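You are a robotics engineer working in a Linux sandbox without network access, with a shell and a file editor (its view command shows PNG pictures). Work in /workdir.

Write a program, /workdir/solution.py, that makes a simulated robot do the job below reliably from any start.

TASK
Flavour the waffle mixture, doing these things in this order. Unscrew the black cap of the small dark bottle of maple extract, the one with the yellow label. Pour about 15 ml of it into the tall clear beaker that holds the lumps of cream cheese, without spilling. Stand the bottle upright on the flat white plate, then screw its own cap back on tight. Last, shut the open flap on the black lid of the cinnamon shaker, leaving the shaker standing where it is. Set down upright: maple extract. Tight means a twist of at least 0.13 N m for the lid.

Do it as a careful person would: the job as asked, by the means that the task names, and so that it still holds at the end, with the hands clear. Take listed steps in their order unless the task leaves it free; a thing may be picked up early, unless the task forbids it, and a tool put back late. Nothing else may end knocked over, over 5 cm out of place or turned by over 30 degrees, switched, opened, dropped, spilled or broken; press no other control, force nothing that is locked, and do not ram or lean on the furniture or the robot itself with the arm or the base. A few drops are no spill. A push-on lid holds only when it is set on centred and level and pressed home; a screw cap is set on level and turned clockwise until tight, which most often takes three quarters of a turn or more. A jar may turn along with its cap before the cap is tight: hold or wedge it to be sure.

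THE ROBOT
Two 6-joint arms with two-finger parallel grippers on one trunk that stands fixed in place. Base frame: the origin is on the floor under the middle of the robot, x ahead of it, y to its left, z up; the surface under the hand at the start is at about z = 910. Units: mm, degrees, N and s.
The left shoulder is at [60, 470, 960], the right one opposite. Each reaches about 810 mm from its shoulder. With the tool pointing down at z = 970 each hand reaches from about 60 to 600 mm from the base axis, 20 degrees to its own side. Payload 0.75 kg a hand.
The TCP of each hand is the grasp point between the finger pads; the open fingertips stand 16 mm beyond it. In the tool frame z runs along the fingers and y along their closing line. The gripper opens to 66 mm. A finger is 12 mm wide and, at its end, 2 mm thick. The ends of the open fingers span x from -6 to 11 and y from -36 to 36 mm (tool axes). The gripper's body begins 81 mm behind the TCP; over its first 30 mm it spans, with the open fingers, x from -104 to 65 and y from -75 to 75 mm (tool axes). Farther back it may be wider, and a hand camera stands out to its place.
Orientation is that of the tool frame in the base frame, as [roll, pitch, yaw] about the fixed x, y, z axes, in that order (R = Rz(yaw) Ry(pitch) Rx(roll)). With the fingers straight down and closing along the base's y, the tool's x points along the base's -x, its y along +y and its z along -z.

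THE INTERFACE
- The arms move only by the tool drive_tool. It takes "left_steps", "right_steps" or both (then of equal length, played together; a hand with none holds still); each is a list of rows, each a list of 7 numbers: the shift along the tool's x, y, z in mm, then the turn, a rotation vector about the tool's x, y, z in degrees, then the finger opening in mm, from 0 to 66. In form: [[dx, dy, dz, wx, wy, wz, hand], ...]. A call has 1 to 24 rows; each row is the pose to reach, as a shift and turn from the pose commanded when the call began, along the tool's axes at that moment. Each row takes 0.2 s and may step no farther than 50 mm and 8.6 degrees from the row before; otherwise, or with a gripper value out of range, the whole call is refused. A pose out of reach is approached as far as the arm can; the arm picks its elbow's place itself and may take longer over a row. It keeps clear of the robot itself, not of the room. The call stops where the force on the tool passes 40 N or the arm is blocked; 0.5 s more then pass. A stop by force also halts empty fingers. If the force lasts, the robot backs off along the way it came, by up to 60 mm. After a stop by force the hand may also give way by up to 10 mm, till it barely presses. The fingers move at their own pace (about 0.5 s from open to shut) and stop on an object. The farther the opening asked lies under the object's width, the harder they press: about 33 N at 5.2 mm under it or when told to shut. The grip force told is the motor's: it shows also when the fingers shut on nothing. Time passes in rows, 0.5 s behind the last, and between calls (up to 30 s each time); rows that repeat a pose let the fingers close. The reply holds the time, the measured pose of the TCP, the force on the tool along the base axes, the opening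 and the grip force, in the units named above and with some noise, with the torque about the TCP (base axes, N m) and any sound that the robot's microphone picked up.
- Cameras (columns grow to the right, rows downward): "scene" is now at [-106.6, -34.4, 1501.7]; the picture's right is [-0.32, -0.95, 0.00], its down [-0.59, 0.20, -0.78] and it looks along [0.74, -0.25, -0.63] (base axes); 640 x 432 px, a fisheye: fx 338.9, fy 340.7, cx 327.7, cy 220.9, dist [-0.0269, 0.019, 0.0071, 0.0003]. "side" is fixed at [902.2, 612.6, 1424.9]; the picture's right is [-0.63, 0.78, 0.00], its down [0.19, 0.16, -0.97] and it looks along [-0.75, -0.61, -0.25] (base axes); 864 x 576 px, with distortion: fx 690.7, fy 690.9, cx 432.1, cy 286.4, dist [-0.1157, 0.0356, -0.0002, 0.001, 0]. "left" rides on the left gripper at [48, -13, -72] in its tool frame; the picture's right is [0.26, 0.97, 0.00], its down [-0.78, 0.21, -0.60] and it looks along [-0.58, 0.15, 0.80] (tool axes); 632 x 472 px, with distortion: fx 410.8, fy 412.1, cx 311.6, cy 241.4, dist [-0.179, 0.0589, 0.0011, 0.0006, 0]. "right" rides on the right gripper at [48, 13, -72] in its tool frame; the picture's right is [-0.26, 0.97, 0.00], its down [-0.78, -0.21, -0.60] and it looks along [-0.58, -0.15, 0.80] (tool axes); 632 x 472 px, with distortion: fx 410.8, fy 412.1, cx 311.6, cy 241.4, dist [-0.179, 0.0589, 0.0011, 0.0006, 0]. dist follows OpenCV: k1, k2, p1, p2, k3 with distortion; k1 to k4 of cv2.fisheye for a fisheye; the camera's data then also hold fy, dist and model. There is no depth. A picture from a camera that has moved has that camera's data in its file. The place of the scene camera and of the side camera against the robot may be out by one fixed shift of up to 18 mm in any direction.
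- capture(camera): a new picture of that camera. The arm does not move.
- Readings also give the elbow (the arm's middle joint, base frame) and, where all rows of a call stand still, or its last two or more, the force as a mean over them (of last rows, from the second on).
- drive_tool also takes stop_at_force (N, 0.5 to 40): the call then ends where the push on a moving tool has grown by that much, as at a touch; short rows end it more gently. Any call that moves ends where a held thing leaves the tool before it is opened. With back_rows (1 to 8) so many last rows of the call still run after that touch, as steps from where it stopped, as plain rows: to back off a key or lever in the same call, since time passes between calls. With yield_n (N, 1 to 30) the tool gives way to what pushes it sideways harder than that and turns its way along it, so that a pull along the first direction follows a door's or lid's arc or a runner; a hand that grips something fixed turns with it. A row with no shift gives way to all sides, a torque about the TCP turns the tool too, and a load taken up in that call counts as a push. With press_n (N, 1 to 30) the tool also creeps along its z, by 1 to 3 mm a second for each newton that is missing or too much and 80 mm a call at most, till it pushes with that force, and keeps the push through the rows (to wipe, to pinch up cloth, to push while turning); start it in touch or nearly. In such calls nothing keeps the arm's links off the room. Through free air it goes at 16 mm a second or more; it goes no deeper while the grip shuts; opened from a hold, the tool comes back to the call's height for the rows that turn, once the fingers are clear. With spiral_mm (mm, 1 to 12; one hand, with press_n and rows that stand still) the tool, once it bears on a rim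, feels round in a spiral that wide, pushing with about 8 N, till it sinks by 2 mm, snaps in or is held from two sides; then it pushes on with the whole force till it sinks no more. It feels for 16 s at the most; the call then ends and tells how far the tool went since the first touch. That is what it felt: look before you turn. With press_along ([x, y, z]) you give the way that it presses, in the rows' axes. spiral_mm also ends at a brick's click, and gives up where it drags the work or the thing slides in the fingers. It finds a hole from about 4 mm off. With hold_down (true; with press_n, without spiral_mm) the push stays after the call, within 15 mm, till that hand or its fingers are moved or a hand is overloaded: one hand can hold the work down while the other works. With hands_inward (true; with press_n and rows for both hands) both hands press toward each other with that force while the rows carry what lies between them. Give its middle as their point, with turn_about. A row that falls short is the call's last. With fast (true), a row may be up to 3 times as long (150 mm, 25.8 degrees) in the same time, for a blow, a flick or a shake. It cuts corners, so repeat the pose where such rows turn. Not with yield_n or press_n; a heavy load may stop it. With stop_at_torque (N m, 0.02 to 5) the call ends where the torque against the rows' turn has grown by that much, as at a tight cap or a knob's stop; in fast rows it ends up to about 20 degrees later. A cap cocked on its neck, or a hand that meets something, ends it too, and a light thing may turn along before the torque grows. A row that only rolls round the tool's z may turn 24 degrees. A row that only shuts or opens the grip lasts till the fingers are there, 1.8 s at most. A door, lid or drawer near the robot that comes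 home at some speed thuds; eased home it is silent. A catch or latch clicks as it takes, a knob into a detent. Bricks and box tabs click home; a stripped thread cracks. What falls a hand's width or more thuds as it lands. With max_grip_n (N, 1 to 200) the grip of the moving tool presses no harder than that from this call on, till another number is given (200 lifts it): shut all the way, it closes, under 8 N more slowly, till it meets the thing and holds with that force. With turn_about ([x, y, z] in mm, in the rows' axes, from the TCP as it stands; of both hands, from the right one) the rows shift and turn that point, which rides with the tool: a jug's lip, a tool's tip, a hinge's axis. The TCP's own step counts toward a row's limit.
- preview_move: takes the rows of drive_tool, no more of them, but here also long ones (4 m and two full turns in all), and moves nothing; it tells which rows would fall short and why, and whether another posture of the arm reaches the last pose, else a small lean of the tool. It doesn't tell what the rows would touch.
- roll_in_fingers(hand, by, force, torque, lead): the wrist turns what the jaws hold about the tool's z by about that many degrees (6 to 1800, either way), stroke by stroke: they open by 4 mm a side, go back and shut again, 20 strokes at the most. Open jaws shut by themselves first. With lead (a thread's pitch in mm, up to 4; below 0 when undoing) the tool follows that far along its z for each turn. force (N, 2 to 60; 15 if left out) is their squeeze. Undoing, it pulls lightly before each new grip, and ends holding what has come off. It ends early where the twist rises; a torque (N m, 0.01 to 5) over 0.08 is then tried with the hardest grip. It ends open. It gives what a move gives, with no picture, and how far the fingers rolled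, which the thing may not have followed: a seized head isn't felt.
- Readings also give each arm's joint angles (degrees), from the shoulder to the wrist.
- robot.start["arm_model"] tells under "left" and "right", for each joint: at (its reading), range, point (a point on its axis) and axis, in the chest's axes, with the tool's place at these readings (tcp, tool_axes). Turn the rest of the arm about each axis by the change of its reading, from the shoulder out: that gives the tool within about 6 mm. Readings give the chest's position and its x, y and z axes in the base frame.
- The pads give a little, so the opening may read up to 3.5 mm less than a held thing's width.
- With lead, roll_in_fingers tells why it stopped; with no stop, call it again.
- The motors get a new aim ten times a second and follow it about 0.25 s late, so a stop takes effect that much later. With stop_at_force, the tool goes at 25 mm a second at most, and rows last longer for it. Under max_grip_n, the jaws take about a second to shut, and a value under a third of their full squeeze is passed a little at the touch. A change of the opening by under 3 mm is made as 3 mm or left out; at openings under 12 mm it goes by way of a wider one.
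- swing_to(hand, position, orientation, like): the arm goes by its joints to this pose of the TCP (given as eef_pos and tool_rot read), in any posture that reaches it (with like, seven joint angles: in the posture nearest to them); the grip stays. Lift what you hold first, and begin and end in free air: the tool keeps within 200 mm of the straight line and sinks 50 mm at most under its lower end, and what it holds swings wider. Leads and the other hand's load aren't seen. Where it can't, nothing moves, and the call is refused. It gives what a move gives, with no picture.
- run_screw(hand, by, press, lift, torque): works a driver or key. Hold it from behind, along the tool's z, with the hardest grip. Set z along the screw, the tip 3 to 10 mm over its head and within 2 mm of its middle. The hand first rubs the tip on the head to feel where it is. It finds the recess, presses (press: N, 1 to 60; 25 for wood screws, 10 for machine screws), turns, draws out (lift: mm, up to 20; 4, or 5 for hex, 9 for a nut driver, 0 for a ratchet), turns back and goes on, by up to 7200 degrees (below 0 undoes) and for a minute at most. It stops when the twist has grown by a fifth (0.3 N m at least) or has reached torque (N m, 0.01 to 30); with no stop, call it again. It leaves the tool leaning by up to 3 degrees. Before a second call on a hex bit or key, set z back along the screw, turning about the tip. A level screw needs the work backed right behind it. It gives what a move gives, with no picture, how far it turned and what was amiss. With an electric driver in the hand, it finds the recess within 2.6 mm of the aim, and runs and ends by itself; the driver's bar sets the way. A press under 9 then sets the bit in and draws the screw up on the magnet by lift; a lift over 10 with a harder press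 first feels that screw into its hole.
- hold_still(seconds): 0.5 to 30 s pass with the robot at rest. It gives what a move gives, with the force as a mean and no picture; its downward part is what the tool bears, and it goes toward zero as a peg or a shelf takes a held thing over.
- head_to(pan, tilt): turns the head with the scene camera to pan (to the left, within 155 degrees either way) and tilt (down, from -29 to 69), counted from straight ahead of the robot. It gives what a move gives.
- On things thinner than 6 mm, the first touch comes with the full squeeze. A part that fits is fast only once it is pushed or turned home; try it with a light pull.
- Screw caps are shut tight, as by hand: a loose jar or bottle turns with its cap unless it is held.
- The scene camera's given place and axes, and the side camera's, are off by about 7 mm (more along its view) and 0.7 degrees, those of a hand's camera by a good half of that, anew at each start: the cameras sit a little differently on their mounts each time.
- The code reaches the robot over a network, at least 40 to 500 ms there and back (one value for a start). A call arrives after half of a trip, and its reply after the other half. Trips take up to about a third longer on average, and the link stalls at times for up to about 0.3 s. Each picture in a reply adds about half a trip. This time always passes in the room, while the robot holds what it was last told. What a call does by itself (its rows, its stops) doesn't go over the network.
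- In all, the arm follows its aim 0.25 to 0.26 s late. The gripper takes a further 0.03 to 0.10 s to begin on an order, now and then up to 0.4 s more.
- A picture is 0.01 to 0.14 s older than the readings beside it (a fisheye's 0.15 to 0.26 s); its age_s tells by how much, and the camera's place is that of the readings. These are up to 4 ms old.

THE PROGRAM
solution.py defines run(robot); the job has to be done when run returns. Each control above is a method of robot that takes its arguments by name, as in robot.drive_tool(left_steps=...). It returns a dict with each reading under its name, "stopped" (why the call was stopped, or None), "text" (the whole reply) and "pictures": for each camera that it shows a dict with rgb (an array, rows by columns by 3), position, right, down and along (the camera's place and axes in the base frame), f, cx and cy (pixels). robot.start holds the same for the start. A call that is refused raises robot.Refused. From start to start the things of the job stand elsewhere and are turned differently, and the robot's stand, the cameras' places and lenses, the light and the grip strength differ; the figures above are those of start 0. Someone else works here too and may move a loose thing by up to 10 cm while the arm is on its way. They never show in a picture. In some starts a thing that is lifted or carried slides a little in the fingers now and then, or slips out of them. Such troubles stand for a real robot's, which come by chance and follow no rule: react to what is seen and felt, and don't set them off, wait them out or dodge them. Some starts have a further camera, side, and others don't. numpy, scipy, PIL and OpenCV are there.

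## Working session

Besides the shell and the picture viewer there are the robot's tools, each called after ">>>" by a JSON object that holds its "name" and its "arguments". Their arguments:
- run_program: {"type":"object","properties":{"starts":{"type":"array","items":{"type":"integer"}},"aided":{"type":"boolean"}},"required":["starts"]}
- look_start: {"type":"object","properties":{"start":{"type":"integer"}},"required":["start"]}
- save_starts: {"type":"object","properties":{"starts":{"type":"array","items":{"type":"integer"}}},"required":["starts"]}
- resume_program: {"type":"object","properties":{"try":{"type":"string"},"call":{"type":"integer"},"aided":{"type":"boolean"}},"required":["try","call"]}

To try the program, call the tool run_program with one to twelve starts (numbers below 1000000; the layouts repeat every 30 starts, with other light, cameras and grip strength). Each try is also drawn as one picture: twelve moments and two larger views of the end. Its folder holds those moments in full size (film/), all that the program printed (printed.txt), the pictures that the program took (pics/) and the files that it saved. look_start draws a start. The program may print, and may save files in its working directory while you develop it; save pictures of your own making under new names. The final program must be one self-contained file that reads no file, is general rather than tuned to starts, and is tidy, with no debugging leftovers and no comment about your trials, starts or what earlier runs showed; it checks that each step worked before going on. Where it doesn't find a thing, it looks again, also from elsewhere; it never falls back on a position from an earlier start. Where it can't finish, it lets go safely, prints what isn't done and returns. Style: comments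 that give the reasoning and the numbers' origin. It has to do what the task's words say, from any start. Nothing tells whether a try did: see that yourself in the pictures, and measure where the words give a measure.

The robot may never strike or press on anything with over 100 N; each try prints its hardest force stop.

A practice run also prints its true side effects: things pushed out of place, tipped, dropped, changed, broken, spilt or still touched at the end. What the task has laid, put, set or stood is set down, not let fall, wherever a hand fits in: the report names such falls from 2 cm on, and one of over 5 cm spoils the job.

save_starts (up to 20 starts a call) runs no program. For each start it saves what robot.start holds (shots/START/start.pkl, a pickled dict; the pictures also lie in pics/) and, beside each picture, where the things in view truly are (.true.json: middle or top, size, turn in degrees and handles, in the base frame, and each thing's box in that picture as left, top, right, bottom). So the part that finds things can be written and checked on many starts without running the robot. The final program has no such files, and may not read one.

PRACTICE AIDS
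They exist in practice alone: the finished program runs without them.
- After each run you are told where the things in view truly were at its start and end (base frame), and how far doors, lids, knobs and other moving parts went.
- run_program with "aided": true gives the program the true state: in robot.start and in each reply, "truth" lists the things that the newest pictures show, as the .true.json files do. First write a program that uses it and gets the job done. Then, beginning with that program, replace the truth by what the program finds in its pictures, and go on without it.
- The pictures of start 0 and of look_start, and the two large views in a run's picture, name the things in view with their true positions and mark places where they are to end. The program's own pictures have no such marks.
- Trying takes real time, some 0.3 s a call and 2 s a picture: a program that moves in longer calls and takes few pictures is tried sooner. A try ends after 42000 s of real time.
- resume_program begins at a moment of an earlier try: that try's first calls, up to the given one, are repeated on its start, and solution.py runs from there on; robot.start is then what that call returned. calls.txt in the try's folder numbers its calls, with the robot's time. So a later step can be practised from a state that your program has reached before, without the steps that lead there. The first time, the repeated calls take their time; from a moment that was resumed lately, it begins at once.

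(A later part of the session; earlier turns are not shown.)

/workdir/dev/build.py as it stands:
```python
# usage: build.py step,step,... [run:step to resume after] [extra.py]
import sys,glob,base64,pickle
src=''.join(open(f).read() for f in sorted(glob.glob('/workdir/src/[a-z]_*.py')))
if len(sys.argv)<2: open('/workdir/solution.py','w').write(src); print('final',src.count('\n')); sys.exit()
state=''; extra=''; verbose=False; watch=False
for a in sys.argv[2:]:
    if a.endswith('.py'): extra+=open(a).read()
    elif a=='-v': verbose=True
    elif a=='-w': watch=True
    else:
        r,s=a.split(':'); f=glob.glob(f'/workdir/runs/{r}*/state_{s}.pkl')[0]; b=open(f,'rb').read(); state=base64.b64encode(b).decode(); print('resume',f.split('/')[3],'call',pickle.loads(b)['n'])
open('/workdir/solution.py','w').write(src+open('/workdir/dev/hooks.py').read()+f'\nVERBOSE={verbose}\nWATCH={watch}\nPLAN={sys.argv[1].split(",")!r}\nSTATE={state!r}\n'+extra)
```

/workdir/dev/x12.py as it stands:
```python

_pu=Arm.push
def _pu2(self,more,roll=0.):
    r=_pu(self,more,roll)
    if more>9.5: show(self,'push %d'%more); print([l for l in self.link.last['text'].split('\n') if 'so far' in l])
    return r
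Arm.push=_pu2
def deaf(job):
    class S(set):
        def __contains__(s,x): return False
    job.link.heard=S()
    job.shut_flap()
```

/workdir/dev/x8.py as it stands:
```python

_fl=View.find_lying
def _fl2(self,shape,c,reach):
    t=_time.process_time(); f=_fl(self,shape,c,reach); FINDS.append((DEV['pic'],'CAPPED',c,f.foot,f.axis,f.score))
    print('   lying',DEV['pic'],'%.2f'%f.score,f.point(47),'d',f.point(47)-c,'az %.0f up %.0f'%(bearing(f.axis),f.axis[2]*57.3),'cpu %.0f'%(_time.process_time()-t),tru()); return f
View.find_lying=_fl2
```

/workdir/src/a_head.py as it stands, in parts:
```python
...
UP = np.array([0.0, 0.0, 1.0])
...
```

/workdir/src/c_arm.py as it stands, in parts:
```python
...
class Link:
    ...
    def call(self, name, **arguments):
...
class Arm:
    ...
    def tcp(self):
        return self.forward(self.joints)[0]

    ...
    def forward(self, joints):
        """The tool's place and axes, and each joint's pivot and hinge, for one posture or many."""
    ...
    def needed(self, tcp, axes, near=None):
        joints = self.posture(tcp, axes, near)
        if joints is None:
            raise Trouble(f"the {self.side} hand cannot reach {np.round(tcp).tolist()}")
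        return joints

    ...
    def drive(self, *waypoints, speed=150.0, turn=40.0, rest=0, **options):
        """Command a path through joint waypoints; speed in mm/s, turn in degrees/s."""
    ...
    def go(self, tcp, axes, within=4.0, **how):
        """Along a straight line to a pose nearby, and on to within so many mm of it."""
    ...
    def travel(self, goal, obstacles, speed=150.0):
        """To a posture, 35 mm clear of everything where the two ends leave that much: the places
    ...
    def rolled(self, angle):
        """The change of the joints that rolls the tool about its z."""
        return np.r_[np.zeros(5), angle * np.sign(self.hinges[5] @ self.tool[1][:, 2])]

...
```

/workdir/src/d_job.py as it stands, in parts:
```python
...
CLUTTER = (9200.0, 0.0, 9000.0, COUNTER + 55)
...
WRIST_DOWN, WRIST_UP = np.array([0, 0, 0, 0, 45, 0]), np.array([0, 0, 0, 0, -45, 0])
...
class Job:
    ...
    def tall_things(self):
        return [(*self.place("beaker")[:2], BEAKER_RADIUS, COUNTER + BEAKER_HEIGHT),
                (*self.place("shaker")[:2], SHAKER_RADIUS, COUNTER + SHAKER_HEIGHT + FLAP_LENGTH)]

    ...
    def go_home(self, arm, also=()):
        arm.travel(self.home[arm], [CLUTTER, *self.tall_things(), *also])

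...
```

```bash
cd /workdir; grep " ml" runs/055*/log.txt; grep -ln "ml" dev/*.py; cat dev/x6.py | head -60; grep -n "ml" runs/055_start65/solution.py | head
```

```text
runs/055_start65/log.txt:Not done: pour 15 ml into the beaker.
runs/055_start66/log.txt:Not done: pour 15 ml into the beaker.
runs/055_start67/log.txt:Not done: pour 15 ml into the beaker.
runs/055_start74/log.txt:Not done: pour 15 ml into the beaker: injected before tip.
def finish(job):
    job.withdraw(45); job.see_bottle(CAPPED,Found(job.stood,UP,1.0),True); job.go_home(job.right,capped_at(job.stood))
def capshot(job):
    a=job.right; v=a.look(); b=a.in_room(job.hanging); f=a.in_hand(v.find(CAP,b.foot-4*UP,5,lean=3,rise=10)); print('cap in hand',f.foot,f.axis*57.3,'believed',job.hanging.foot,tru())
def t(job): job.link.look('scene'); print(tru()); show(job.right)
def prep(job):
    job.link.call("head_to", pan=HEAD[0], tilt=HEAD[1]); job.link.call("hold_still", seconds=0.5); job.survey(*THINGS)
_ll=Job.look_at_lid
def _ll2(self):
    r=_ll(self); print('   lid',r[0],'forward %.0f'%bearing(r[1]),'pitch %.0f'%math.degrees(math.asin(-r[2][2,2])),[(k,t['centre']) for k,t in DEV['truth'].items() if 'flap' in k or 'shaker cap' in k]); return r
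Job.look_at_lid=_ll2
def relook(job): job.look_at_lid()

_hc=Job.hang_cap
def _hc2(self,b): _hc(self,b); print('   hang_cap %.1f'%b)
Job.hang_cap=_hc2
_hb=Job.hand_back
def _hb2(self): _hb(self); print('   handed back',DEV['n'],DEV['t'],self.right.tcp,tru())
Job.hand_back=_hb2
_tip=Job.tip
def _tip2(self,d): t=_time.time(); _tip(self,d); print('   tip',DEV['n'],'t',DEV['t'],'tilt %.1f'%self.tilt(),'real %d'%(_time.time()-t),tru('maple extract bottle'))
Job.tip=_tip2
_at=View.at
def _at2(self,im,P):
    r=_at(self,im,P)
    if P.shape==(96,131,3):
        if 'empty' not in DEV or DEV['empty'][0] is not P: DEV['empty']=(P,r)
        else:
            e=DEV['empty'][1]; b=.25*(r<.55*e).sum(0)[np.isfinite(e).all(0)]; print('      band',DEV['n'],np.percentile(b,[10,25,50,75]),'mean %.1f'%b.mean(),'seen %.2f'%np.isfinite(e).all(0).mean())
    return r
View.at=_at2

_sd=Job.set_down
def _sd2(self,*a):
    r=_sd(self,*a); print('   stood',r); return r
Job.set_down=_sd2
_co=Job.centre_on
def _co2(self,shape,b,grip,standing=False):
    n=DEV['n']; t=self.right.tcp; r=_co(self,shape,b,grip,standing); s=self.right.in_hand(r)
    print('   centred',SHAPES[id(shape)],'calls',DEV['n']-n,'moved',self.right.tcp-t,'miss',s.point(grip),'lean',s.axis[:2]*57.3,'sc %.2f'%r.score); return r
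Job.centre_on=_co2
_fm=Job.find_mouth
def _fm2(self):
    s=self.stood; r=_fm(self); DEV['mouth']=r; print('   mouth moved',(self.stood-s)@self.down(s,UNWOUND)); return r
Job.find_mouth=_fm2
_cd=Job.cap_depth
def _cd2(self):
    r=_cd(self); print('   seen_depth %.1f'%r); return r
Job.cap_depth=_cd2
_sc=Job.set_cap_on
def _sc2(self):
    _sc(self); print('   seated depth %.1f'%(self.right.tcp[2]-self.stood[2]-79)); print('   mouth err',((self.right.tcp-DEV['mouth'])@self.right.axes)[:2])
Job.set_cap_on=_sc2

def trace(job):
    c=Link.call
    def _t(self,name,**kw):
        r=c(self,name,**kw)
        if 'clock' in r: print('    ~',DEV['n'],'L',job.left.tcp,job.left.axes[:,0]*57.3,'R',job.right.tcp,job.right.gap,tru('maple extract bottle'))
        return r
1273:        is only decides when it begins to run. 15 ml stand 4 mm deep, too little to read against the
1274:        cheese; but the pool closes over the floor, 66 mm wide, at about 13 ml, and a step gives 2."""
1293:        # The floor closes 6 to 9 degrees after the first drops; 12 would be 20 ml at the least.
1577:    steps = [("unscrew the cap", job.open_bottle), ("pour 15 ml into the beaker", job.pour),
```

```bash
cd /workdir; grep -ln -i "vol\|level\|depth" dev/*.py; for f in dev/t2[0-9].py dev/t3[01].py dev/t40.py dev/e1[0-3].py dev/x10.py dev/x5.py; do echo "--- $f: $(head -c 260 $f | tr '\n' ' ')"; done
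```

```text
dev/fit0.py
dev/sum.py
dev/tri.py
dev/x4.py
dev/x6.py
--- dev/t20.py: exec(open('/workdir/dev/fake.py').read()) ims=[] for r,c,idx in (('023_start11',(282,255),(0,8,9,10,11,12,13,21)),('023_start8',(282,238),(0,10,11,12,13,14,15,21))):     run='/workdir/runs/'+r; fs=pics(run,'right')[-22:]     tl=[l.split()[3] for l in open(run+
--- dev/t21.py: exec(open('/workdir/dev/fake.py').read()) rows=[] for r,K in (('023_start11',(601,117,912)),('023_start8',(461,32,912))):     run='/workdir/runs/'+r; fs=pics(run,'right')[-22:]     tl=[l.split()[3] for l in open(run+'/log.txt') if l.startswith('roll')]     v0=
--- dev/t22.py: exec(open('/workdir/dev/fake.py').read()) run=_g.glob('/workdir/runs/'+sys.argv[1]+'*')[0]; L=[l.split() for l in open(run+'/log.txt') if l.startswith(('step','up ','settled'))] fs=pics(run,'right'); st=fs[-len(L):] v0=View(load(fs[-len(L)-1])); F=pickle.load(
--- dev/t23.py: exec(open('/workdir/dev/fake.py').read()) run='/workdir/runs/026_start0/'; ims=[] for f,p in (('pics/028_scene',(440,-300,1050)),('pics/030_scene',(398,-650,1070)),('pics/032_scene',(398,-650,1000)),('pics/037_scene',(398,-650,1000))):     c=load(run+f); m=pro
--- dev/t24.py: exec(open('/workdir/dev/fake.py').read()) import time j=Job(Fake(0)) for n in ('003','052','056','059','062'):     v=View(load(f'/workdir/runs/027_start0/pics/{n}_scene.png')); t=time.time()     print(n,[(k,j.sight(v,k),j.seen.get(k)) for k in THINGS],time.tim
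--- dev/t25.py: exec(open('/workdir/dev/fake.py').read()) for s in range(20):     T=truths(s); j=Job(Fake(s)); k=[t for n,t in T.items() if n.startswith('cinnamon')][0]; p=at_height(k['centre'],910)     lo,ax=j.flap_poses(p); b=np.array(T['mixing beaker']['centre']); m=np.arr
--- dev/t26.py: exec(open('/workdir/dev/fake.py').read()) ims=[] for run in sys.argv[1:]:     R=glob.glob(f'/workdir/runs/{run}')[0]; s=int(run.split('start')[1])     k=[t for n,t in truths(s).items() if n.startswith('cinnamon')][0]; foot=at_height(k['centre'],910)     for f 
--- dev/t27.py: exec(open('/workdir/dev/fake.py').read()) TOP=[(20.1,55.2,DARK,-1,80)] U=GLASS+[(8.5,91,DARK),(0,91,None)] shapes={'old':UNCAPPED,'dark':Shape(U,LABEL+TOP),'darkfine':Shape(U,LABEL+TOP,1.5),'noyel':Shape([(r,h,None if k==YELLOW else k) for r,h,k in U],TOP,1.5)
--- dev/t28.py: exec(open('/workdir/dev/fake.py').read()) TOP=[(20.1,55.2,DARK,-1,80)] U=GLASS+[(8.5,91,DARK),(0,91,None)] shapes={'old':UNCAPPED,'dark':Shape(U,LABEL+TOP,1.5)} ims=[] a=pickle.load(open('/workdir/runs/040_start12/state_hand_back.pkl','rb'))['arms']['right'] c
--- dev/t29.py: import pickle,glob,numpy as np np.set_printoptions(precision=0,suppress=True) for r in sorted(glob.glob('runs/04[679]_*')+glob.glob('runs/058_*')):     try: C,F=pickle.load(open(r+'/log.pkl','rb'))     except Exception: continue     out=[]     for s in ('left'
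--- dev/t30.py: import pickle,glob,re,numpy as np,math import cv2 np.set_printoptions(precision=1,suppress=True) num=lambda s:np.array([float(x) for x in re.findall(r'-?[\d.]+',s)]) ok=[];bad=[] for r in sorted(glob.glob('runs/04[3-7]_*')+glob.glob('runs/058_*')):     try: C,
--- dev/t31.py: from fake import * for spec in ['58s76','58s49','58s61','58s62','58s70','58s47','58s90']:     for l,v,fs in looks(spec,'right'):         if fs and fs[0][1]=='UNCAPPED' and 19<l['gap']<24 and l['tcp'][2]<1070:             stood=fs[0][2]             a=v.find(LAB
--- dev/t40.py: import sys; sys.path.insert(0,'/workdir/dev') from fake import * import time job=Job(Fake(101)) job.seen=dict(beaker=np.array([500,200,910.]),shaker=np.array([500,300,910.]),plate=np.array([400,-300,910.])) for r in (540,580,620,660,690):     row=[]     for of
--- dev/e10.py: OPEN=[(0,0),(18,0),(20,2),(20,58),(19,62.5),(16,66.5),(11,72),(9,74),(9,91),(0,91)] CAP=[(0,0),(11.5,0),(11.5,18),(0,18)] def run(robot):     b=Bot(robot); b.gap={'left':66,'right':66}     h='right';      B=np.array([327,-288,925.])     B,a,q,_=locate(pic(b,h)
--- dev/e11.py: OPEN=[(0,0),(18,0),(20,2),(20,58),(19,62.5),(16,66.5),(11,72),(9,74),(9,91),(0,91)] CAP=[(0,0),(11.5,0),(11.5,18),(0,18)] def run(robot):     b=Bot(robot); b.gap={'left':66,'right':0}     h='right'; K=kin(b,h)     B=np.array([333,-287,921.]); P,Rm=b.pose(h); R
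--- dev/e12.py: def fl(b,cam='scene'):     b.call('capture',camera=cam); T=b.truth     return 'flap %s shaker %s tilt %s yaw %s'%(T['cinnamon shaker flap']['now'],T['cinnamon shaker']['centre'],T['cinnamon shaker']['tilt'],T['cinnamon shaker']['yaw']) def run(robot):     b=Bo
--- dev/e13.py: np.set_printoptions(precision=2,suppress=True,linewidth=200) def run(robot):     L=Link(robot); a=Arm(L,'right')     P=np.array([400,-300,1040.]); q=a.needed(P,aim(a.azimuth(P),90)); a.swing(q); print(q,a.joints-q)     for j in (0,2,4,1):         out=[]       
--- dev/x10.py:  def more(job):     a=job.right     for arm in (job.left,job.right): arm.order=arm.joints; arm.load=[]; arm.opening=OPEN     job.stood=at_height(a.tcp,918)     job.link.look('scene'); print('at start',tru())     for k,(force,step,end) in enumerate(((12,40,WOUN
--- dev/x5.py:  def dump(job):     left=job.left     if left.tcp[0]>250:         job.go_home(job.right)         left.travel(left.needed(left.forward(job.station[left])[0]+UP*110,left.forward(job.station[left])[1],WRIST_UP),[CLUTTER,*job.tall_things()])     else: left.go(left
```

```bash
cd /workdir; cat dev/x5.py; grep -l "def dump" runs/*/solution.py | head -20; for r in $(grep -l "== dump" runs/*/log.txt); do echo $r; done
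```

```text
def dump(job):
    left=job.left
    if left.tcp[0]>250:
        job.go_home(job.right)
        left.travel(left.needed(left.forward(job.station[left])[0]+UP*110,left.forward(job.station[left])[1],WRIST_UP),[CLUTTER,*job.tall_things()])
    else: left.go(left.tcp+110*UP,left.axes,within=10)
    left.drive(left.order+left.rolled(160),turn=60); job.link.call('hold_still',seconds=6)
runs/002_start5/solution.py
runs/003_start5/solution.py
runs/004_start5/solution.py
runs/005_start5/solution.py
runs/006_start5/solution.py
runs/007_start5/solution.py
runs/008_start5/solution.py
runs/009_start5/solution.py
runs/010_start5/solution.py
runs/011_start5/solution.py
runs/012_start5/solution.py
runs/013_start5/solution.py
runs/014_start5/solution.py
runs/015_start5/solution.py
runs/016_start5/solution.py
runs/017_start5/solution.py
runs/018_start5/solution.py
runs/019_start5/solution.py
runs/024_start8/solution.py
runs/025_start8/solution.py
runs/024_start8/log.txt
runs/025_start8/log.txt
runs/035_start5/log.txt
runs/048_start34/log.txt
runs/048_start40/log.txt
runs/048_start42/log.txt
runs/048_start43/log.txt
runs/048_start44/log.txt
runs/048_start45/log.txt
runs/049_start34/log.txt
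runs/049_start40/log.txt
runs/049_start42/log.txt
runs/049_start43/log.txt
runs/049_start44/log.txt
runs/049_start45/log.txt
```

```bash
cd /workdir; cat > dev/x5.py <<'E'

def dump(job):
    left=job.left
    if left.tcp[0]>250:
        job.go_home(job.right)
        left.travel(left.needed(left.forward(job.station[left])[0]+UP*110,left.forward(job.station[left])[1],WRIST_UP),[CLUTTER,*job.tall_things()])
    else: left.go(left.tcp+110*UP,left.axes,within=10)
    o=left.order
    left.drive(left.order+left.rolled(160),turn=60); job.link.call('hold_still',seconds=6)
    left.drive(o,turn=60)
E
python3 dev/build.py fetch_bottle,hand_to_left,unscrew,park_cap,dump dev/x4.py dev/x8.py dev/x12.py dev/x5.py
```

```text
(no output)
```

>>> {"name": "run_program", "arguments": {"starts": [133,134,135,136,137,138,139,150,151,152,153,154], "aided": true}}

```text
start 133: the program ran to its end; ended at 103 s after 67 calls; force stops 0; side effects: spilled 45 ml or g; extract is still touched; something was spilt; picture: runs/066_start133/film.png
truly, at the start (base frame, mm): maple extract bottle middle [299.0, -184.0, 955.0], turned 91.0 degrees; mixing beaker middle [370.0, -47.0, 1005.0], turned -70.0 degrees; side plate middle [347.0, -331.0, 920.0], turned 28.0 degrees; cinnamon shaker flap middle [379.0, 130.0, 1055.0], turned to 88.0 degrees (shut 0.0, open 110.0); tongs middle [514.0, -481.0, 925.0], turned -90.0 degrees; lid middle [299.0, -184.0, 995.0], turned 91.0 degrees; cereal bowl middle [564.0, 327.0, 962.0], turned -90.0 degrees; blender beater disc middle [575.0, -567.0, 940.0], turned to -0.0 degrees (shut 0.0, open 360.0); cinnamon shaker cap middle [380.0, 130.0, 1029.0], turned -90.0 degrees; stick blender middle [575.0, -391.0, 940.0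], turned -90.0 degrees; blender button middle [575.0, -282.0, 969.0], slid to -0.0 (shut 0.0, open 3.0); cinnamon shaker middle [380.0, 130.0, 972.0], turned -90.0 degrees; left gadget drawer middle [447.0, -343.0, 758.0], slid to 0.0 (shut 0.0, open 360.0)
truly, at the end (base frame, mm): maple extract bottle middle [127.0, -36.0, 1157.0], turned 78.0 degrees; mixing beaker middle [370.0, -47.0, 1005.0], turned -70.0 degrees; side plate middle [347.0, -331.0, 920.0], turned 28.0 degrees; cinnamon shaker flap middle [379.0, 130.0, 1055.0], turned to 88.0 degrees (shut 0.0, open 110.0); lid middle [384.0, -672.0, 919.0], turned 126.0 degrees; blender beater disc middle [575.0, -567.0, 940.0], turned to -0.0 degrees (shut 0.0, open 360.0); tongs middle [514.0, -481.0, 925.0], turned -90.0 degrees; cream cheese slice middle [357.0, -51.0, 971.0]; paper towel middle [640.0, -688.0, 911.0], its own corners [[503.0, -618.0, 911.0], [508.0, -768.0, 911.0], [777.0, -758.0, 911.0], [772.0, -608.0, 911.0]], 100% lying open; right gadget drawer middle [447.0, -749.0, 758.0], slid to 0.0 (shut 0.0, open 360.0); cream cheese lump middle [369.0, -43.0, 939.0]; cinnamon shaker cap middle [380.0, 130.0, 1029.0], turned -90.0 degrees; cinnamon shaker middle [380.0, 130.0, 972.0], turned -90.0 degrees; stick blender middle [575.0, -391.0, 940.0], turned -90.0 degrees; left gadget drawer middle [447.0, -343.0, 758.0], slid to 0.0 (shut 0.0, open 360.0); blender button middle [575.0, -282.0, 969.0], slid to -0.0 (shut 0.0, open 3.0)
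truly, parts that move: cinnamon shaker flap turns from 0 (shut) to 110 (open) degrees: 88 at the start, 88 to 88 on the way, 88 at the end; blender beater disc turns from 0 (shut) to 360 (open) degrees: -0 at the start, -0 to -0 on the way, -0 at the end; blender button slides from 0 (shut) to 3 (open) mm: -0 at the start, -0 to -0 on the way, -0 at the end; left gadget drawer slides from 0 (shut) to 360 (open) mm: 0 at the start, 0 to 0 on the way, 0 at the end; cutlery drawer slides from 0 (shut) to 360 (open) mm: 0 at the start, 0 to 0 on the way, 0 at the end; right gadget drawer slides from 0 (shut) to 360 (open) mm: 0 at the start, 0 to 0 on the way, 0 at the end

start 134: the program ran to its end; ended at 129 s after 69 calls; force stops 0; side effects: spilled 43 ml or g; extract is still touched; something was spilt; picture: runs/066_start134/film.png
truly, at the start (base frame, mm): maple extract bottle middle [419.0, -144.0, 955.0], turned -23.0 degrees; mixing beaker middle [382.0, 33.0, 1005.0], turned -138.0 degrees; side plate middle [400.0, -334.0, 920.0], turned -30.0 degrees; cinnamon shaker flap middle [429.0, 180.0, 1055.0], turned to 88.0 degrees (shut 0.0, open 110.0); cinnamon shaker cap middle [430.0, 180.0, 1029.0], turned -90.0 degrees; tongs middle [564.0, -431.0, 925.0], turned -90.0 degrees; cinnamon shaker middle [430.0, 180.0, 972.0], turned -90.0 degrees; lid middle [419.0, -144.0, 995.0], turned -23.0 degrees; cereal bowl middle [614.0, 377.0, 962.0], turned -90.0 degrees; stick blender middle [625.0, -341.0, 940.0], turned -90.0 degrees; blender button middle [625.0, -232.0, 969.0], slid to -0.0 (shut 0.0, open 3.0)
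truly, at the end (base frame, mm): maple extract bottle middle [119.0, -36.0, 1128.0], turned -71.0 degrees; mixing beaker middle [382.0, 33.0, 1005.0], turned -138.0 degrees; side plate middle [400.0, -334.0, 920.0], turned -30.0 degrees; cinnamon shaker flap middle [429.0, 180.0, 1055.0], turned to 88.0 degrees (shut 0.0, open 110.0); lid middle [445.0, -542.0, 919.0], turned -6.0 degrees; tongs middle [564.0, -431.0, 925.0], turned -90.0 degrees; paper towel middle [690.0, -638.0, 911.0], its own corners [[553.0, -568.0, 911.0], [558.0, -718.0, 911.0], [827.0, -708.0, 911.0], [822.0, -558.0, 911.0]], 100% lying open; cream cheese slice middle [373.0, 44.0, 971.0]; right gadget drawer middle [497.0, -699.0, 758.0], slid to 0.0 (shut 0.0, open 360.0); cream cheese lump middle [385.0, 36.0, 939.0]; stick blender middle [625.0, -341.0, 940.0], turned -90.0 degrees; blender button middle [625.0, -232.0, 969.0], slid to -0.0 (shut 0.0, open 3.0); left gadget drawer middle [497.0, -293.0, 758.0], slid to 0.0 (shut 0.0, open 360.0); cinnamon shaker cap middle [430.0, 180.0, 1029.0], turned -90.0 degrees; cinnamon shaker middle [430.0, 180.0, 972.0], turned -90.0 degrees
truly, parts that move: cinnamon shaker flap turns from 0 (shut) to 110 (open) degrees: 88 at the start, 88 to 88 on the way, 88 at the end; blender button slides from 0 (shut) to 3 (open) mm: -0 at the start, -0 to -0 on the way, -0 at the end; left gadget drawer slides from 0 (shut) to 360 (open) mm: 0 at the start, 0 to 0 on the way, 0 at the end; right gadget drawer slides from 0 (shut) to 360 (open) mm: 0 at the start, 0 to 0 on the way, 0 at the end

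start 135: the program ran to its end; ended at 152 s after 107 calls; force stops 0; side effects: spilled 45 ml or g; extract is still touched; something was spilt; picture: runs/066_start135/film.png
truly, at the start (base frame, mm): maple extract bottle middle [540.0, -167.0, 955.0], turned 131.0 degrees; mixing beaker middle [403.0, -79.0, 1005.0], turned 164.0 degrees; side plate middle [460.0, -373.0, 920.0], turned -148.0 degrees; cinnamon shaker flap middle [479.0, 80.0, 1055.0], turned to 88.0 degrees (shut 0.0, open 110.0); tongs middle [614.0, -531.0, 925.0], turned -90.0 degrees; lid middle [540.0, -167.0, 995.0], turned 131.0 degrees; blender button middle [675.0, -332.0, 969.0], slid to -0.0 (shut 0.0, open 3.0); cinnamon shaker cap middle [480.0, 80.0, 1029.0], turned -90.0 degrees; stick blender middle [675.0, -441.0, 940.0], turned -90.0 degrees
truly, at the end (base frame, mm): maple extract bottle middle [101.0, -36.0, 1145.0], turned 61.0 degrees; mixing beaker middle [403.0, -79.0, 1005.0], turned 164.0 degrees; side plate middle [460.0, -373.0, 920.0], turned -148.0 degrees; cinnamon shaker flap middle [479.0, 80.0, 1055.0], turned to 88.0 degrees (shut 0.0, open 110.0); lid middle [448.0, -577.0, 919.0], turned 127.0 degrees; tongs middle [614.0, -531.0, 925.0], turned -90.0 degrees; stick blender middle [675.0, -441.0, 940.0], turned -90.0 degrees; blender button middle [675.0, -332.0, 969.0], slid to -0.0 (shut 0.0, open 3.0); left gadget drawer middle [547.0, -393.0, 758.0], slid to 0.0 (shut 0.0, open 360.0); cream cheese slice middle [408.0, -65.0, 971.0]; paper towel middle [740.0, -738.0, 911.0], its own corners [[603.0, -668.0, 911.0], [608.0, -818.0, 911.0], [877.0, -808.0, 911.0], [872.0, -658.0, 911.0]], 100% lying open; cream cheese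 lump middle [407.0, -80.0, 939.0]; right gadget drawer middle [547.0, -799.0, 758.0], slid to 0.0 (shut 0.0, open 360.0); cinnamon shaker cap middle [480.0, 80.0, 1029.0], turned -90.0 degrees; cinnamon shaker middle [480.0, 80.0, 972.0], turned -90.0 degrees; blender cord middle [795.0, -313.0, 931.0]
truly, parts that move: cinnamon shaker flap turns from 0 (shut) to 110 (open) degrees: 88 at the start, 88 to 88 on the way, 88 at the end; blender button slides from 0 (shut) to 3 (open) mm: -0 at the start, -0 to -0 on the way, -0 at the end; left gadget drawer slides from 0 (shut) to 360 (open) mm: 0 at the start, 0 to 0 on the way, 0 at the end; right gadget drawer slides from 0 (shut) to 360 (open) mm: 0 at the start, 0 to 0 on the way, 0 at the end

start 136: the program ran to its end; ended at 193 s after 114 calls; force stops 0; side effects: spilled 40 ml or g; extract is still touched; something was spilt; picture: runs/066_start136/film.png
truly, at the start (base frame, mm): maple extract bottle middle [457.0, -51.0, 955.0], turned -75.0 degrees; mixing beaker middle [410.0, 200.0, 1005.0], turned 118.0 degrees; side plate middle [402.0, -225.0, 920.0], turned 35.0 degrees; cinnamon shaker flap middle [429.0, 330.0, 1055.0], turned to 88.0 degrees (shut 0.0, open 110.0); cinnamon shaker cap middle [430.0, 330.0, 1029.0], turned -90.0 degrees; cinnamon shaker middle [430.0, 330.0, 972.0], turned -90.0 degrees; cream cheese slice middle [423.0, 207.0, 971.0]; cream cheese lump middle [412.0, 197.0, 939.0]; cereal bowl middle [614.0, 527.0, 962.0], turned -90.0 degrees; blender beater disc middle [625.0, -367.0, 940.0], turned to -0.0 degrees (shut 0.0, open 360.0); tongs middle [564.0, -281.0, 925.0], turned -90.0 degrees
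truly, at the end (base frame, mm): maple extract bottle middle [119.0, -37.0, 1146.0], turned -137.0 degrees; mixing beaker middle [410.0, 200.0, 1005.0], turned 118.0 degrees; side plate middle [402.0, -225.0, 920.0], turned 35.0 degrees; cinnamon shaker flap middle [429.0, 330.0, 1055.0], turned to 88.0 degrees (shut 0.0, open 110.0); lid middle [440.0, -492.0, 919.0], turned -58.0 degrees; paper towel middle [690.0, -488.0, 911.0], its own corners [[553.0, -418.0, 911.0], [558.0, -568.0, 911.0], [827.0, -558.0, 911.0], [822.0, -408.0, 911.0]], 100% lying open; tongs middle [564.0, -281.0, 925.0], turned -90.0 degrees; right gadget drawer middle [497.0, -549.0, 758.0], slid to 0.0 (shut 0.0, open 360.0); cream cheese lump middle [412.0, 197.0, 939.0]; cream cheese slice middle [423.0, 207.0, 971.0]; stick blender middle [625.0, -191.0, 940.0], turned -90.0 degrees
truly, parts that move: cinnamon shaker flap turns from 0 (shut) to 110 (open) degrees: 88 at the start, 88 to 88 on the way, 88 at the end; blender beater disc turns from 0 (shut) to 360 (open) degrees: -0 at the start, -0 to -0 on the way, -0 at the end; blender button slides from 0 (shut) to 3 (open) mm: -0 at the start, -0 to -0 on the way, -0 at the end; left gadget drawer slides from 0 (shut) to 360 (open) mm: 0 at the start, 0 to 0 on the way, 0 at the end; right gadget drawer slides from 0 (shut) to 360 (open) mm: 0 at the start, 0 to 0 on the way, 0 at the end

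start 137: the program ran to its end; ended at 130 s after 82 calls; force stops 0; side effects: spilled 44 ml or g; extract is still touched; something was spilt; picture: runs/066_start137/film.png
truly, at the start (base frame, mm): maple extract bottle middle [313.0, -133.0, 955.0], turned 116.0 degrees; mixing beaker middle [428.0, -2.0, 1005.0], turned -163.0 degrees; side plate middle [434.0, -389.0, 920.0], turned -98.0 degrees; cinnamon shaker flap middle [429.0, 130.0, 1055.0], turned to 88.0 degrees (shut 0.0, open 110.0); tongs middle [564.0, -481.0, 925.0], turned -90.0 degrees; lid middle [313.0, -133.0, 995.0], turned 116.0 degrees; cinnamon shaker cap middle [430.0, 130.0, 1029.0], turned -90.0 degrees; cereal bowl middle [614.0, 327.0, 962.0], turned -90.0 degrees; blender beater disc middle [625.0, -567.0, 940.0], turned to -0.0 degrees (shut 0.0, open 360.0); cinnamon shaker middle [430.0, 130.0, 972.0], turned -90.0 degrees; stick blender middle [625.0, -391.0, 940.0], turned -90.0 degrees
truly, at the end (base frame, mm): maple extract bottle middle [115.0, -27.0, 1151.0], turned 14.0 degrees; mixing beaker middle [428.0, -2.0, 1005.0], turned -163.0 degrees; side plate middle [434.0, -389.0, 920.0], turned -98.0 degrees; cinnamon shaker flap middle [429.0, 130.0, 1055.0], turned to 88.0 degrees (shut 0.0, open 110.0); lid middle [408.0, -635.0, 919.0], turned 69.0 degrees; blender beater disc middle [625.0, -567.0, 940.0], turned to -0.0 degrees (shut 0.0, open 360.0); tongs middle [564.0, -481.0, 925.0], turned -90.0 degrees; right gadget drawer middle [497.0, -749.0, 758.0], slid to 0.0 (shut 0.0, open 360.0); paper towel middle [690.0, -688.0, 911.0], its own corners [[553.0, -618.0, 911.0], [558.0, -768.0, 911.0], [827.0, -758.0, 911.0], [822.0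, -608.0, 911.0]], 100% lying open; cream cheese slice middle [424.0, 12.0, 971.0]; cinnamon shaker cap middle [430.0, 130.0, 1029.0], turned -90.0 degrees; cream cheese lump middle [432.0, -1.0, 939.0]; cinnamon shaker middle [430.0, 130.0, 972.0], turned -90.0 degrees; stick blender middle [625.0, -391.0, 940.0], turned -90.0 degrees; left gadget drawer middle [497.0, -343.0, 758.0], slid to 0.0 (shut 0.0, open 360.0)
truly, parts that move: cinnamon shaker flap turns from 0 (shut) to 110 (open) degrees: 88 at the start, 88 to 88 on the way, 88 at the end; blender beater disc turns from 0 (shut) to 360 (open) degrees: -0 at the start, -0 to -0 on the way, -0 at the end; left gadget drawer slides from 0 (shut) to 360 (open) mm: 0 at the start, 0 to 0 on the way, 0 at the end; cutlery drawer slides from 0 (shut) to 360 (open) mm: 0 at the start, 0 to 0 on the way, 0 at the end; right gadget drawer slides from 0 (shut) to 360 (open) mm: 0 at the start, 0 to 0 on the way, 0 at the end

start 138: the program ran to its end; ended at 175 s after 108 calls; force stops 0; side effects: spilled 50 ml or g; extract is still touched; something was spilt; picture: runs/066_start138/film.png
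truly, at the start (base frame, mm): maple extract bottle middle [278.0, -71.0, 955.0], turned 92.0 degrees; mixing beaker middle [416.0, 4.0, 1005.0], turned -69.0 degrees; side plate middle [379.0, -323.0, 920.0], turned -84.0 degrees; cinnamon shaker flap middle [379.0, 180.0, 1055.0], turned to 88.0 degrees (shut 0.0, open 110.0); tongs middle [514.0, -431.0, 925.0], turned -90.0 degrees; cinnamon shaker cap middle [380.0, 180.0, 1029.0], turned -90.0 degrees; cereal bowl middle [564.0, 377.0, 962.0], turned -90.0 degrees; cinnamon shaker middle [380.0, 180.0, 972.0], turned -90.0 degrees; stick blender middle [575.0, -341.0, 940.0], turned -90.0 degrees; blender button middle [575.0, -232.0, 969.0], slid to -0.0 (shut 0.0, open 3.0); lid middle [278.0, -71.0, 995.0], turned 92.0 degrees
truly, at the end (base frame, mm): maple extract bottle middle [109.0, -32.0, 1145.0], turned 20.0 degrees; mixing beaker middle [416.0, 4.0, 1005.0], turned -69.0 degrees; side plate middle [379.0, -323.0, 920.0], turned -84.0 degrees; cinnamon shaker flap middle [379.0, 180.0, 1055.0], turned to 88.0 degrees (shut 0.0, open 110.0); lid middle [414.0, -627.0, 919.0], turned 74.0 degrees; tongs middle [514.0, -431.0, 925.0], turned -90.0 degrees; paper towel middle [640.0, -638.0, 911.0], its own corners [[503.0, -568.0, 911.0], [508.0, -718.0, 911.0], [777.0, -708.0, 911.0], [772.0, -558.0, 911.0]], 100% lying open; right gadget drawer middle [447.0, -699.0, 758.0], slid to 0.0 (shut 0.0, open 360.0); cream cheese slice middle [403.0, -1.0, 971.0]; cream cheese lump middle [415.0, 8.0, 939.0]; cinnamon shaker cap middle [380.0, 180.0, 1029.0], turned -90.0 degrees; cinnamon shaker middle [380.0, 180.0, 972.0], turned -90.0 degrees; stick blender middle [575.0, -341.0, 940.0], turned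 -90.0 degrees; left gadget drawer middle [447.0, -293.0, 758.0], slid to 0.0 (shut 0.0, open 360.0); blender button middle [575.0, -232.0, 969.0], slid to -0.0 (shut 0.0, open 3.0); measuring jug middle [840.0, -550.0, 982.0], turned 110.0 degrees
truly, parts that move: cinnamon shaker flap turns from 0 (shut) to 110 (open) degrees: 88 at the start, 88 to 88 on the way, 88 at the end; blender button slides from 0 (shut) to 3 (open) mm: -0 at the start, -0 to -0 on the way, -0 at the end; left gadget drawer slides from 0 (shut) to 360 (open) mm: 0 at the start, 0 to 0 on the way, 0 at the end; cutlery drawer slides from 0 (shut) to 360 (open) mm: 0 at the start, 0 to 0 on the way, 0 at the end; right gadget drawer slides from 0 (shut) to 360 (open) mm: 0 at the start, 0 to 0 on the way, 0 at the end; blender beater disc turns from 0 (shut) to 360 (open) degrees: -0 at the start, -0 to -0 on the way, -0 at the end

start 139: the program ran to its end; ended at 171 s after 106 calls; force stops 0; side effects: spilled 43 ml or g; extract is still touched; something was spilt; picture: runs/066_start139/film.png
truly, at the start (base frame, mm): maple extract bottle middle [420.0, 98.0, 955.0], turned -37.0 degrees; mixing beaker middle [544.0, 172.0, 1005.0], turned 51.0 degrees; side plate middle [485.0, -251.0, 920.0], turned -15.0 degrees; cinnamon shaker flap middle [529.0, 330.0, 1055.0], turned to 88.0 degrees (shut 0.0, open 110.0); cinnamon shaker cap middle [530.0, 330.0, 1029.0], turned -90.0 degrees; cinnamon shaker middle [530.0, 330.0, 972.0], turned -90.0 degrees; lid middle [420.0, 98.0, 995.0], turned -37.0 degrees; cream cheese slice middle [555.0, 163.0, 971.0]; cream cheese lump middle [542.0, 169.0, 939.0]
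truly, at the end (base frame, mm): maple extract bottle middle [109.0, -37.0, 1147.0], turned -102.0 degrees; mixing beaker middle [544.0, 172.0, 1005.0], turned 51.0 degrees; side plate middle [485.0, -251.0, 920.0], turned -15.0 degrees; cinnamon shaker flap middle [529.0, 330.0, 1055.0], turned to 88.0 degrees (shut 0.0, open 110.0); lid middle [488.0, -479.0, 919.0], turned -25.0 degrees; blender beater disc middle [725.0, -367.0, 940.0], turned to -0.0 degrees (shut 0.0, open 360.0); tongs middle [664.0, -281.0, 925.0], turned -90.0 degrees; right gadget drawer middle [597.0, -549.0, 758.0], slid to 0.0 (shut 0.0, open 360.0); paper towel middle [790.0, -488.0, 911.0], its own corners [[653.0, -418.0, 911.0], [658.0, -568.0, 911.0], [927.0, -558.0, 911.0], [922.0, -408.0, 911.0]], 100% lying open; stick blender middle [725.0, -191.0, 940.0], turned -90.0 degrees; left gadget drawer middle [597.0, -143.0, 758.0], slid to 0.0 (shut 0.0, open 360.0)
truly, parts that move: cinnamon shaker flap turns from 0 (shut) to 110 (open) degrees: 88 at the start, 88 to 88 on the way, 88 at the end; blender button slides from 0 (shut) to 3 (open) mm: -0 at the start, -0 to -0 on the way, -0 at the end; left gadget drawer slides from 0 (shut) to 360 (open) mm: 0 at the start, 0 to 0 on the way, 0 at the end; cutlery drawer slides from 0 (shut) to 360 (open) mm: 0 at the start, 0 to 0 on the way, 0 at the end; right gadget drawer slides from 0 (shut) to 360 (open) mm: 0 at the start, 0 to 0 on the way, 0 at the end; blender beater disc turns from 0 (shut) to 360 (open) degrees: -0 at the start, -0 to -0 on the way, -0 at the end

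start 150: the program ran to its end; ended at 154 s after 106 calls; force stops 0; side effects: spilled 49 ml or g; extract is still touched; something was spilt; picture: runs/066_start150/film.png
truly, at the start (base frame, mm): maple extract bottle middle [473.0, -79.0, 955.0], turned -17.0 degrees; mixing beaker middle [375.0, 64.0, 1005.0], turned -117.0 degrees; side plate middle [350.0, -232.0, 920.0], turned 100.0 degrees; cinnamon shaker flap middle [379.0, 180.0, 1055.0], turned to 88.0 degrees (shut 0.0, open 110.0); tongs middle [514.0, -431.0, 925.0], turned -90.0 degrees; cinnamon shaker cap middle [380.0, 180.0, 1029.0], turned -90.0 degrees; cereal bowl middle [564.0, 377.0, 962.0], turned -90.0 degrees; cinnamon shaker middle [380.0, 180.0, 972.0], turned -90.0 degrees; stick blender middle [575.0, -341.0, 940.0], turned -90.0 degrees; blender button middle [575.0, -232.0, 969.0], slid to -0.0 (shut 0.0, open 3.0); cream cheese slice middle [363.0, 70.0, 971.0]
truly, at the end (base frame, mm): maple extract bottle middle [121.0, -43.0, 1147.0], turned -62.0 degrees; mixing beaker middle [375.0, 64.0, 1005.0], turned -117.0 degrees; side plate middle [350.0, -232.0, 920.0], turned 100.0 degrees; cinnamon shaker flap middle [379.0, 180.0, 1055.0], turned to 88.0 degrees (shut 0.0, open 110.0); lid middle [388.0, -430.0, 919.0], turned 31.0 degrees; tongs middle [514.0, -431.0, 925.0], turned -90.0 degrees; stick blender middle [575.0, -341.0, 940.0], turned -90.0 degrees; blender button middle [575.0, -232.0, 969.0], slid to -0.0 (shut 0.0, open 3.0); left gadget drawer middle [447.0, -293.0, 758.0], slid to 0.0 (shut 0.0, open 360.0); cream cheese slice middle [363.0, 70.0, 971.0]; cream cheese lump middle [377.0, 67.0, 939.0]; paper towel middle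 [640.0, -638.0, 911.0], its own corners [[503.0, -568.0, 911.0], [508.0, -718.0, 911.0], [777.0, -708.0, 911.0], [772.0, -558.0, 911.0]], 100% lying open; cinnamon shaker cap middle [380.0, 180.0, 1029.0], turned -90.0 degrees; cinnamon shaker middle [380.0, 180.0, 972.0], turned -90.0 degrees; right gadget drawer middle [447.0, -699.0, 758.0], slid to 0.0 (shut 0.0, open 360.0); blender cord middle [695.0, -213.0, 931.0]
truly, parts that move: cinnamon shaker flap turns from 0 (shut) to 110 (open) degrees: 88 at the start, 88 to 88 on the way, 88 at the end; blender button slides from 0 (shut) to 3 (open) mm: -0 at the start, -0 to -0 on the way, -0 at the end; left gadget drawer slides from 0 (shut) to 360 (open) mm: 0 at the start, 0 to 0 on the way, 0 at the end; right gadget drawer slides from 0 (shut) to 360 (open) mm: 0 at the start, 0 to 0 on the way, 0 at the end; cutlery drawer slides from 0 (shut) to 360 (open) mm: 0 at the start, 0 to 0 on the way, 0 at the end

start 151: the program ran to its end; ended at 152 s after 93 calls; force stops 0; side effects: extract is still touched; picture: runs/066_start151/film.png
truly, at the start (base frame, mm): maple extract bottle middle [551.0, -137.0, 955.0], turned 64.0 degrees; mixing beaker middle [419.0, -100.0, 1005.0], turned 9.0 degrees; side plate middle [445.0, -391.0, 920.0], turned 161.0 degrees; cinnamon shaker flap middle [479.0, 80.0, 1055.0], turned to 88.0 degrees (shut 0.0, open 110.0); tongs middle [614.0, -531.0, 925.0], turned -90.0 degrees; cream cheese slice middle [421.0, -115.0, 971.0]; blender button middle [675.0, -332.0, 969.0], slid to -0.0 (shut 0.0, open 3.0); stick blender middle [675.0, -441.0, 940.0], turned -90.0 degrees; cream cheese lump middle [415.0, -101.0, 939.0]; lid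 middle [551.0, -137.0, 995.0], turned 64.0 degrees
truly, at the end (base frame, mm): maple extract bottle middle [103.0, -39.0, 1036.0], turned -107.0 degrees; mixing beaker middle [419.0, -100.0, 1005.0], turned 9.0 degrees; side plate middle [445.0, -391.0, 920.0], turned 160.0 degrees; cinnamon shaker flap middle [479.0, 80.0, 1055.0], turned to 88.0 degrees (shut 0.0, open 110.0); lid middle [103.0, -28.0, 1074.0], turned -107.0 degrees; cream cheese lump middle [415.0, -101.0, 939.0]; cream cheese slice middle [421.0, -115.0, 971.0]; cinnamon shaker middle [480.0, 80.0, 972.0], turned -90.0 degrees; cinnamon shaker cap middle [480.0, 80.0, 1029.0], turned -90.0 degrees
truly, parts that move: cinnamon shaker flap turns from 0 (shut) to 110 (open) degrees: 88 at the start, 88 to 88 on the way, 88 at the end; blender button slides from 0 (shut) to 3 (open) mm: -0 at the start, -0 to -0 on the way, -0 at the end; left gadget drawer slides from 0 (shut) to 360 (open) mm: 0 at the start, 0 to 0 on the way, 0 at the end
ingers")
<run_path>.Trouble: the bottle is not between the right hand's fingers

start 152: the program ran to its end; ended at 175 s after 110 calls; force stops 0; side effects: spilled 41 ml or g; extract is still touched; something was spilt; picture: runs/066_start152/film.png
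truly, at the start (base frame, mm): maple extract bottle middle [265.0, -144.0, 955.0], turned -91.0 degrees; mixing beaker middle [316.0, 0.0, 1005.0], turned 110.0 degrees; side plate middle [335.0, -310.0, 920.0], turned -104.0 degrees; cinnamon shaker flap middle [379.0, 180.0, 1055.0], turned to 88.0 degrees (shut 0.0, open 110.0); tongs middle [514.0, -431.0, 925.0], turned -90.0 degrees; cinnamon shaker cap middle [380.0, 180.0, 1029.0], turned -90.0 degrees; cereal bowl middle [564.0, 377.0, 962.0], turned -90.0 degrees; cinnamon shaker middle [380.0, 180.0, 972.0], turned -90.0 degrees; lid middle [265.0, -144.0, 995.0], turned -91.0 degrees; stick blender middle [575.0, -341.0, 940.0], turned -90.0 degrees; blender button middle [575.0, -232.0, 969.0], slid to -0.0 (shut 0.0, open 3.0)
truly, at the end (base frame, mm): maple extract bottle middle [102.0, -37.0, 1135.0], turned -156.0 degrees; mixing beaker middle [316.0, 0.0, 1005.0], turned 110.0 degrees; side plate middle [335.0, -310.0, 920.0], turned -104.0 degrees; cinnamon shaker flap middle [379.0, 180.0, 1055.0], turned to 88.0 degrees (shut 0.0, open 110.0); lid middle [406.0, -630.0, 919.0], turned -99.0 degrees; tongs middle [514.0, -431.0, 925.0], turned -90.0 degrees; paper towel middle [640.0, -638.0, 911.0], its own corners [[503.0, -568.0, 911.0], [508.0, -718.0, 911.0], [777.0, -708.0, 911.0], [772.0, -558.0, 911.0]], 100% lying open; cream cheese slice middle [329.0, 4.0, 971.0]; cream cheese lump middle [317.0, -4.0, 939.0]; right gadget drawer middle [447.0, -699.0, 758.0], slid to 0.0 (shut 0.0, open 360.0); cinnamon shaker cap middle [380.0, 180.0, 1029.0], turned -90.0 degrees; cinnamon shaker middle [380.0, 180.0, 972.0], turned -90.0 degrees; stick blender middle [575.0, -341.0, 940.0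], turned -90.0 degrees; left gadget drawer middle [447.0, -293.0, 758.0], slid to 0.0 (shut 0.0, open 360.0); blender button middle [575.0, -232.0, 969.0], slid to -0.0 (shut 0.0, open 3.0); measuring jug middle [840.0, -550.0, 982.0], turned 110.0 degrees
truly, parts that move: cinnamon shaker flap turns from 0 (shut) to 110 (open) degrees: 88 at the start, 88 to 88 on the way, 88 at the end; blender button slides from 0 (shut) to 3 (open) mm: -0 at the start, -0 to -0 on the way, -0 at the end; left gadget drawer slides from 0 (shut) to 360 (open) mm: 0 at the start, 0 to 0 on the way, 0 at the end; cutlery drawer slides from 0 (shut) to 360 (open) mm: 0 at the start, 0 to 0 on the way, 0 at the end; right gadget drawer slides from 0 (shut) to 360 (open) mm: 0 at the start, 0 to 0 on the way, 0 at the end

start 153: the program ran to its end; ended at 191 s after 119 calls; force stops 0; side effects: spilled 45 ml or g; extract is still touched; something was spilt; picture: runs/066_start153/film.png
truly, at the start (base frame, mm): maple extract bottle middle [457.0, 2.0, 955.0], turned 72.0 degrees; mixing beaker middle [496.0, 120.0, 1005.0], turned 5.0 degrees; side plate middle [385.0, -221.0, 920.0], turned 52.0 degrees; cinnamon shaker flap middle [429.0, 230.0, 1055.0], turned to 88.0 degrees (shut 0.0, open 110.0); cinnamon shaker cap middle [430.0, 230.0, 1029.0], turned -90.0 degrees; cinnamon shaker middle [430.0, 230.0, 972.0], turned -90.0 degrees; tongs middle [564.0, -381.0, 925.0], turned -90.0 degrees; cereal bowl middle [614.0, 427.0, 962.0], turned -90.0 degrees
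truly, at the end (base frame, mm): maple extract bottle middle [109.0, -36.0, 1158.0], turned 18.0 degrees; mixing beaker middle [496.0, 120.0, 1005.0], turned 5.0 degrees; side plate middle [385.0, -221.0, 920.0], turned 52.0 degrees; cinnamon shaker flap middle [429.0, 230.0, 1055.0], turned to 88.0 degrees (shut 0.0, open 110.0); lid middle [423.0, -421.0, 919.0], turned 111.0 degrees; tongs middle [564.0, -381.0, 925.0], turned -90.0 degrees; stick blender middle [625.0, -291.0, 940.0], turned -90.0 degrees; blender button middle [625.0, -182.0, 969.0], slid to -0.0 (shut 0.0, open 3.0); left gadget drawer middle [497.0, -243.0, 758.0], slid to 0.0 (shut 0.0, open 360.0); paper towel middle [690.0, -588.0, 911.0], its own corners [[553.0, -518.0, 911.0], [558.0, -668.0, 911.0], [827.0, -658.0, 911.0], [822.0, -508.0, 911.0]], 100% lying open; right gadget drawer middle [497.0, -649.0, 758.0], slid to 0.0 (shut 0.0, open 360.0); blender cord middle [745.0, -163.0, 931.0]; cinnamon shaker cap middle [430.0, 230.0, 1029.0], turned -90.0 degrees; cream cheese slice middle [497.0, 106.0, 971.0]
truly, parts that move: cinnamon shaker flap turns from 0 (shut) to 110 (open) degrees: 88 at the start, 88 to 88 on the way, 88 at the end; blender button slides from 0 (shut) to 3 (open) mm: -0 at the start, -0 to -0 on the way, -0 at the end; left gadget drawer slides from 0 (shut) to 360 (open) mm: 0 at the start, 0 to 0 on the way, 0 at the end; cutlery drawer slides from 0 (shut) to 360 (open) mm: 0 at the start, 0 to 0 on the way, 0 at the end; right gadget drawer slides from 0 (shut) to 360 (open) mm: 0 at the start, 0 to 0 on the way, 0 at the end

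start 154: the program ran to its end; ended at 108 s after 68 calls; force stops 0; side effects: spilled 43 ml or g; extract is still touched; something was spilt; picture: runs/066_start154/film.png
truly, at the start (base frame, mm): maple extract bottle middle [296.0, -269.0, 955.0], turned 83.0 degrees; mixing beaker middle [340.0, -63.0, 1005.0], turned -180.0 degrees; side plate middle [345.0, -424.0, 920.0], turned -66.0 degrees; cinnamon shaker flap middle [379.0, 130.0, 1055.0], turned to 88.0 degrees (shut 0.0, open 110.0); lid middle [296.0, -269.0, 995.0], turned 83.0 degrees; tongs middle [514.0, -481.0, 925.0], turned -90.0 degrees; cereal bowl middle [564.0, 327.0, 962.0], turned -90.0 degrees; blender beater disc middle [575.0, -567.0, 940.0], turned to -0.0 degrees (shut 0.0, open 360.0); cinnamon shaker cap middle [380.0, 130.0, 1029.0], turned -90.0 degrees; stick blender middle [575.0, -391.0, 940.0], turned -90.0 degrees; blender button middle [575.0, -282.0, 969.0], slid to -0.0 (shut 0.0, open 3.0); cinnamon shaker middle [380.0, 130.0, 972.0], turned -90.0 degrees; left gadget drawer middle [447.0, -343.0, 758.0], slid to 0.0 (shut 0.0, open 360.0)
truly, at the end (base frame, mm): maple extract bottle middle [113.0, -34.0, 1153.0], turned 37.0 degrees; mixing beaker middle [340.0, -63.0, 1005.0], turned -180.0 degrees; side plate middle [345.0, -424.0, 920.0], turned -66.0 degrees; cinnamon shaker flap middle [379.0, 130.0, 1055.0], turned to 88.0 degrees (shut 0.0, open 110.0); lid middle [403.0, -656.0, 919.0], turned 93.0 degrees; blender beater disc middle [575.0, -567.0, 940.0], turned to -0.0 degrees (shut 0.0, open 360.0); tongs middle [514.0, -481.0, 925.0], turned -90.0 degrees; paper towel middle [640.0, -688.0, 911.0], its own corners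 [[503.0, -618.0, 911.0], [508.0, -768.0, 911.0], [777.0, -758.0, 911.0], [772.0, -608.0, 911.0]], 100% lying open; cream cheese slice middle [340.0, -49.0, 971.0]; right gadget drawer middle [447.0, -749.0, 758.0], slid to 0.0 (shut 0.0, open 360.0); cream cheese lump middle [344.0, -63.0, 939.0]; cinnamon shaker cap middle [380.0, 130.0, 1029.0], turned -90.0 degrees; cinnamon shaker middle [380.0, 130.0, 972.0], turned -90.0 degrees; stick blender middle [575.0, -391.0, 940.0], turned -90.0 degrees; left gadget drawer middle [447.0, -343.0, 758.0], slid to 0.0 (shut 0.0, open 360.0); blender button middle [575.0, -282.0, 969.0], slid to -0.0 (shut 0.0, open 3.0)
truly, parts that move: cinnamon shaker flap turns from 0 (shut) to 110 (open) degrees: 88 at the start, 88 to 88 on the way, 88 at the end; blender beater disc turns from 0 (shut) to 360 (open) degrees: -0 at the start, -0 to -0 on the way, -0 at the end; blender button slides from 0 (shut) to 3 (open) mm: -0 at the start, -0 to -0 on the way, -0 at the end; left gadget drawer slides from 0 (shut) to 360 (open) mm: 0 at the start, 0 to 0 on the way, 0 at the end; cutlery drawer slides from 0 (shut) to 360 (open) mm: 0 at the start, 0 to 0 on the way, 0 at the end; right gadget drawer slides from 0 (shut) to 360 (open) mm: 0 at the start, 0 to 0 on the way, 0 at the end
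```

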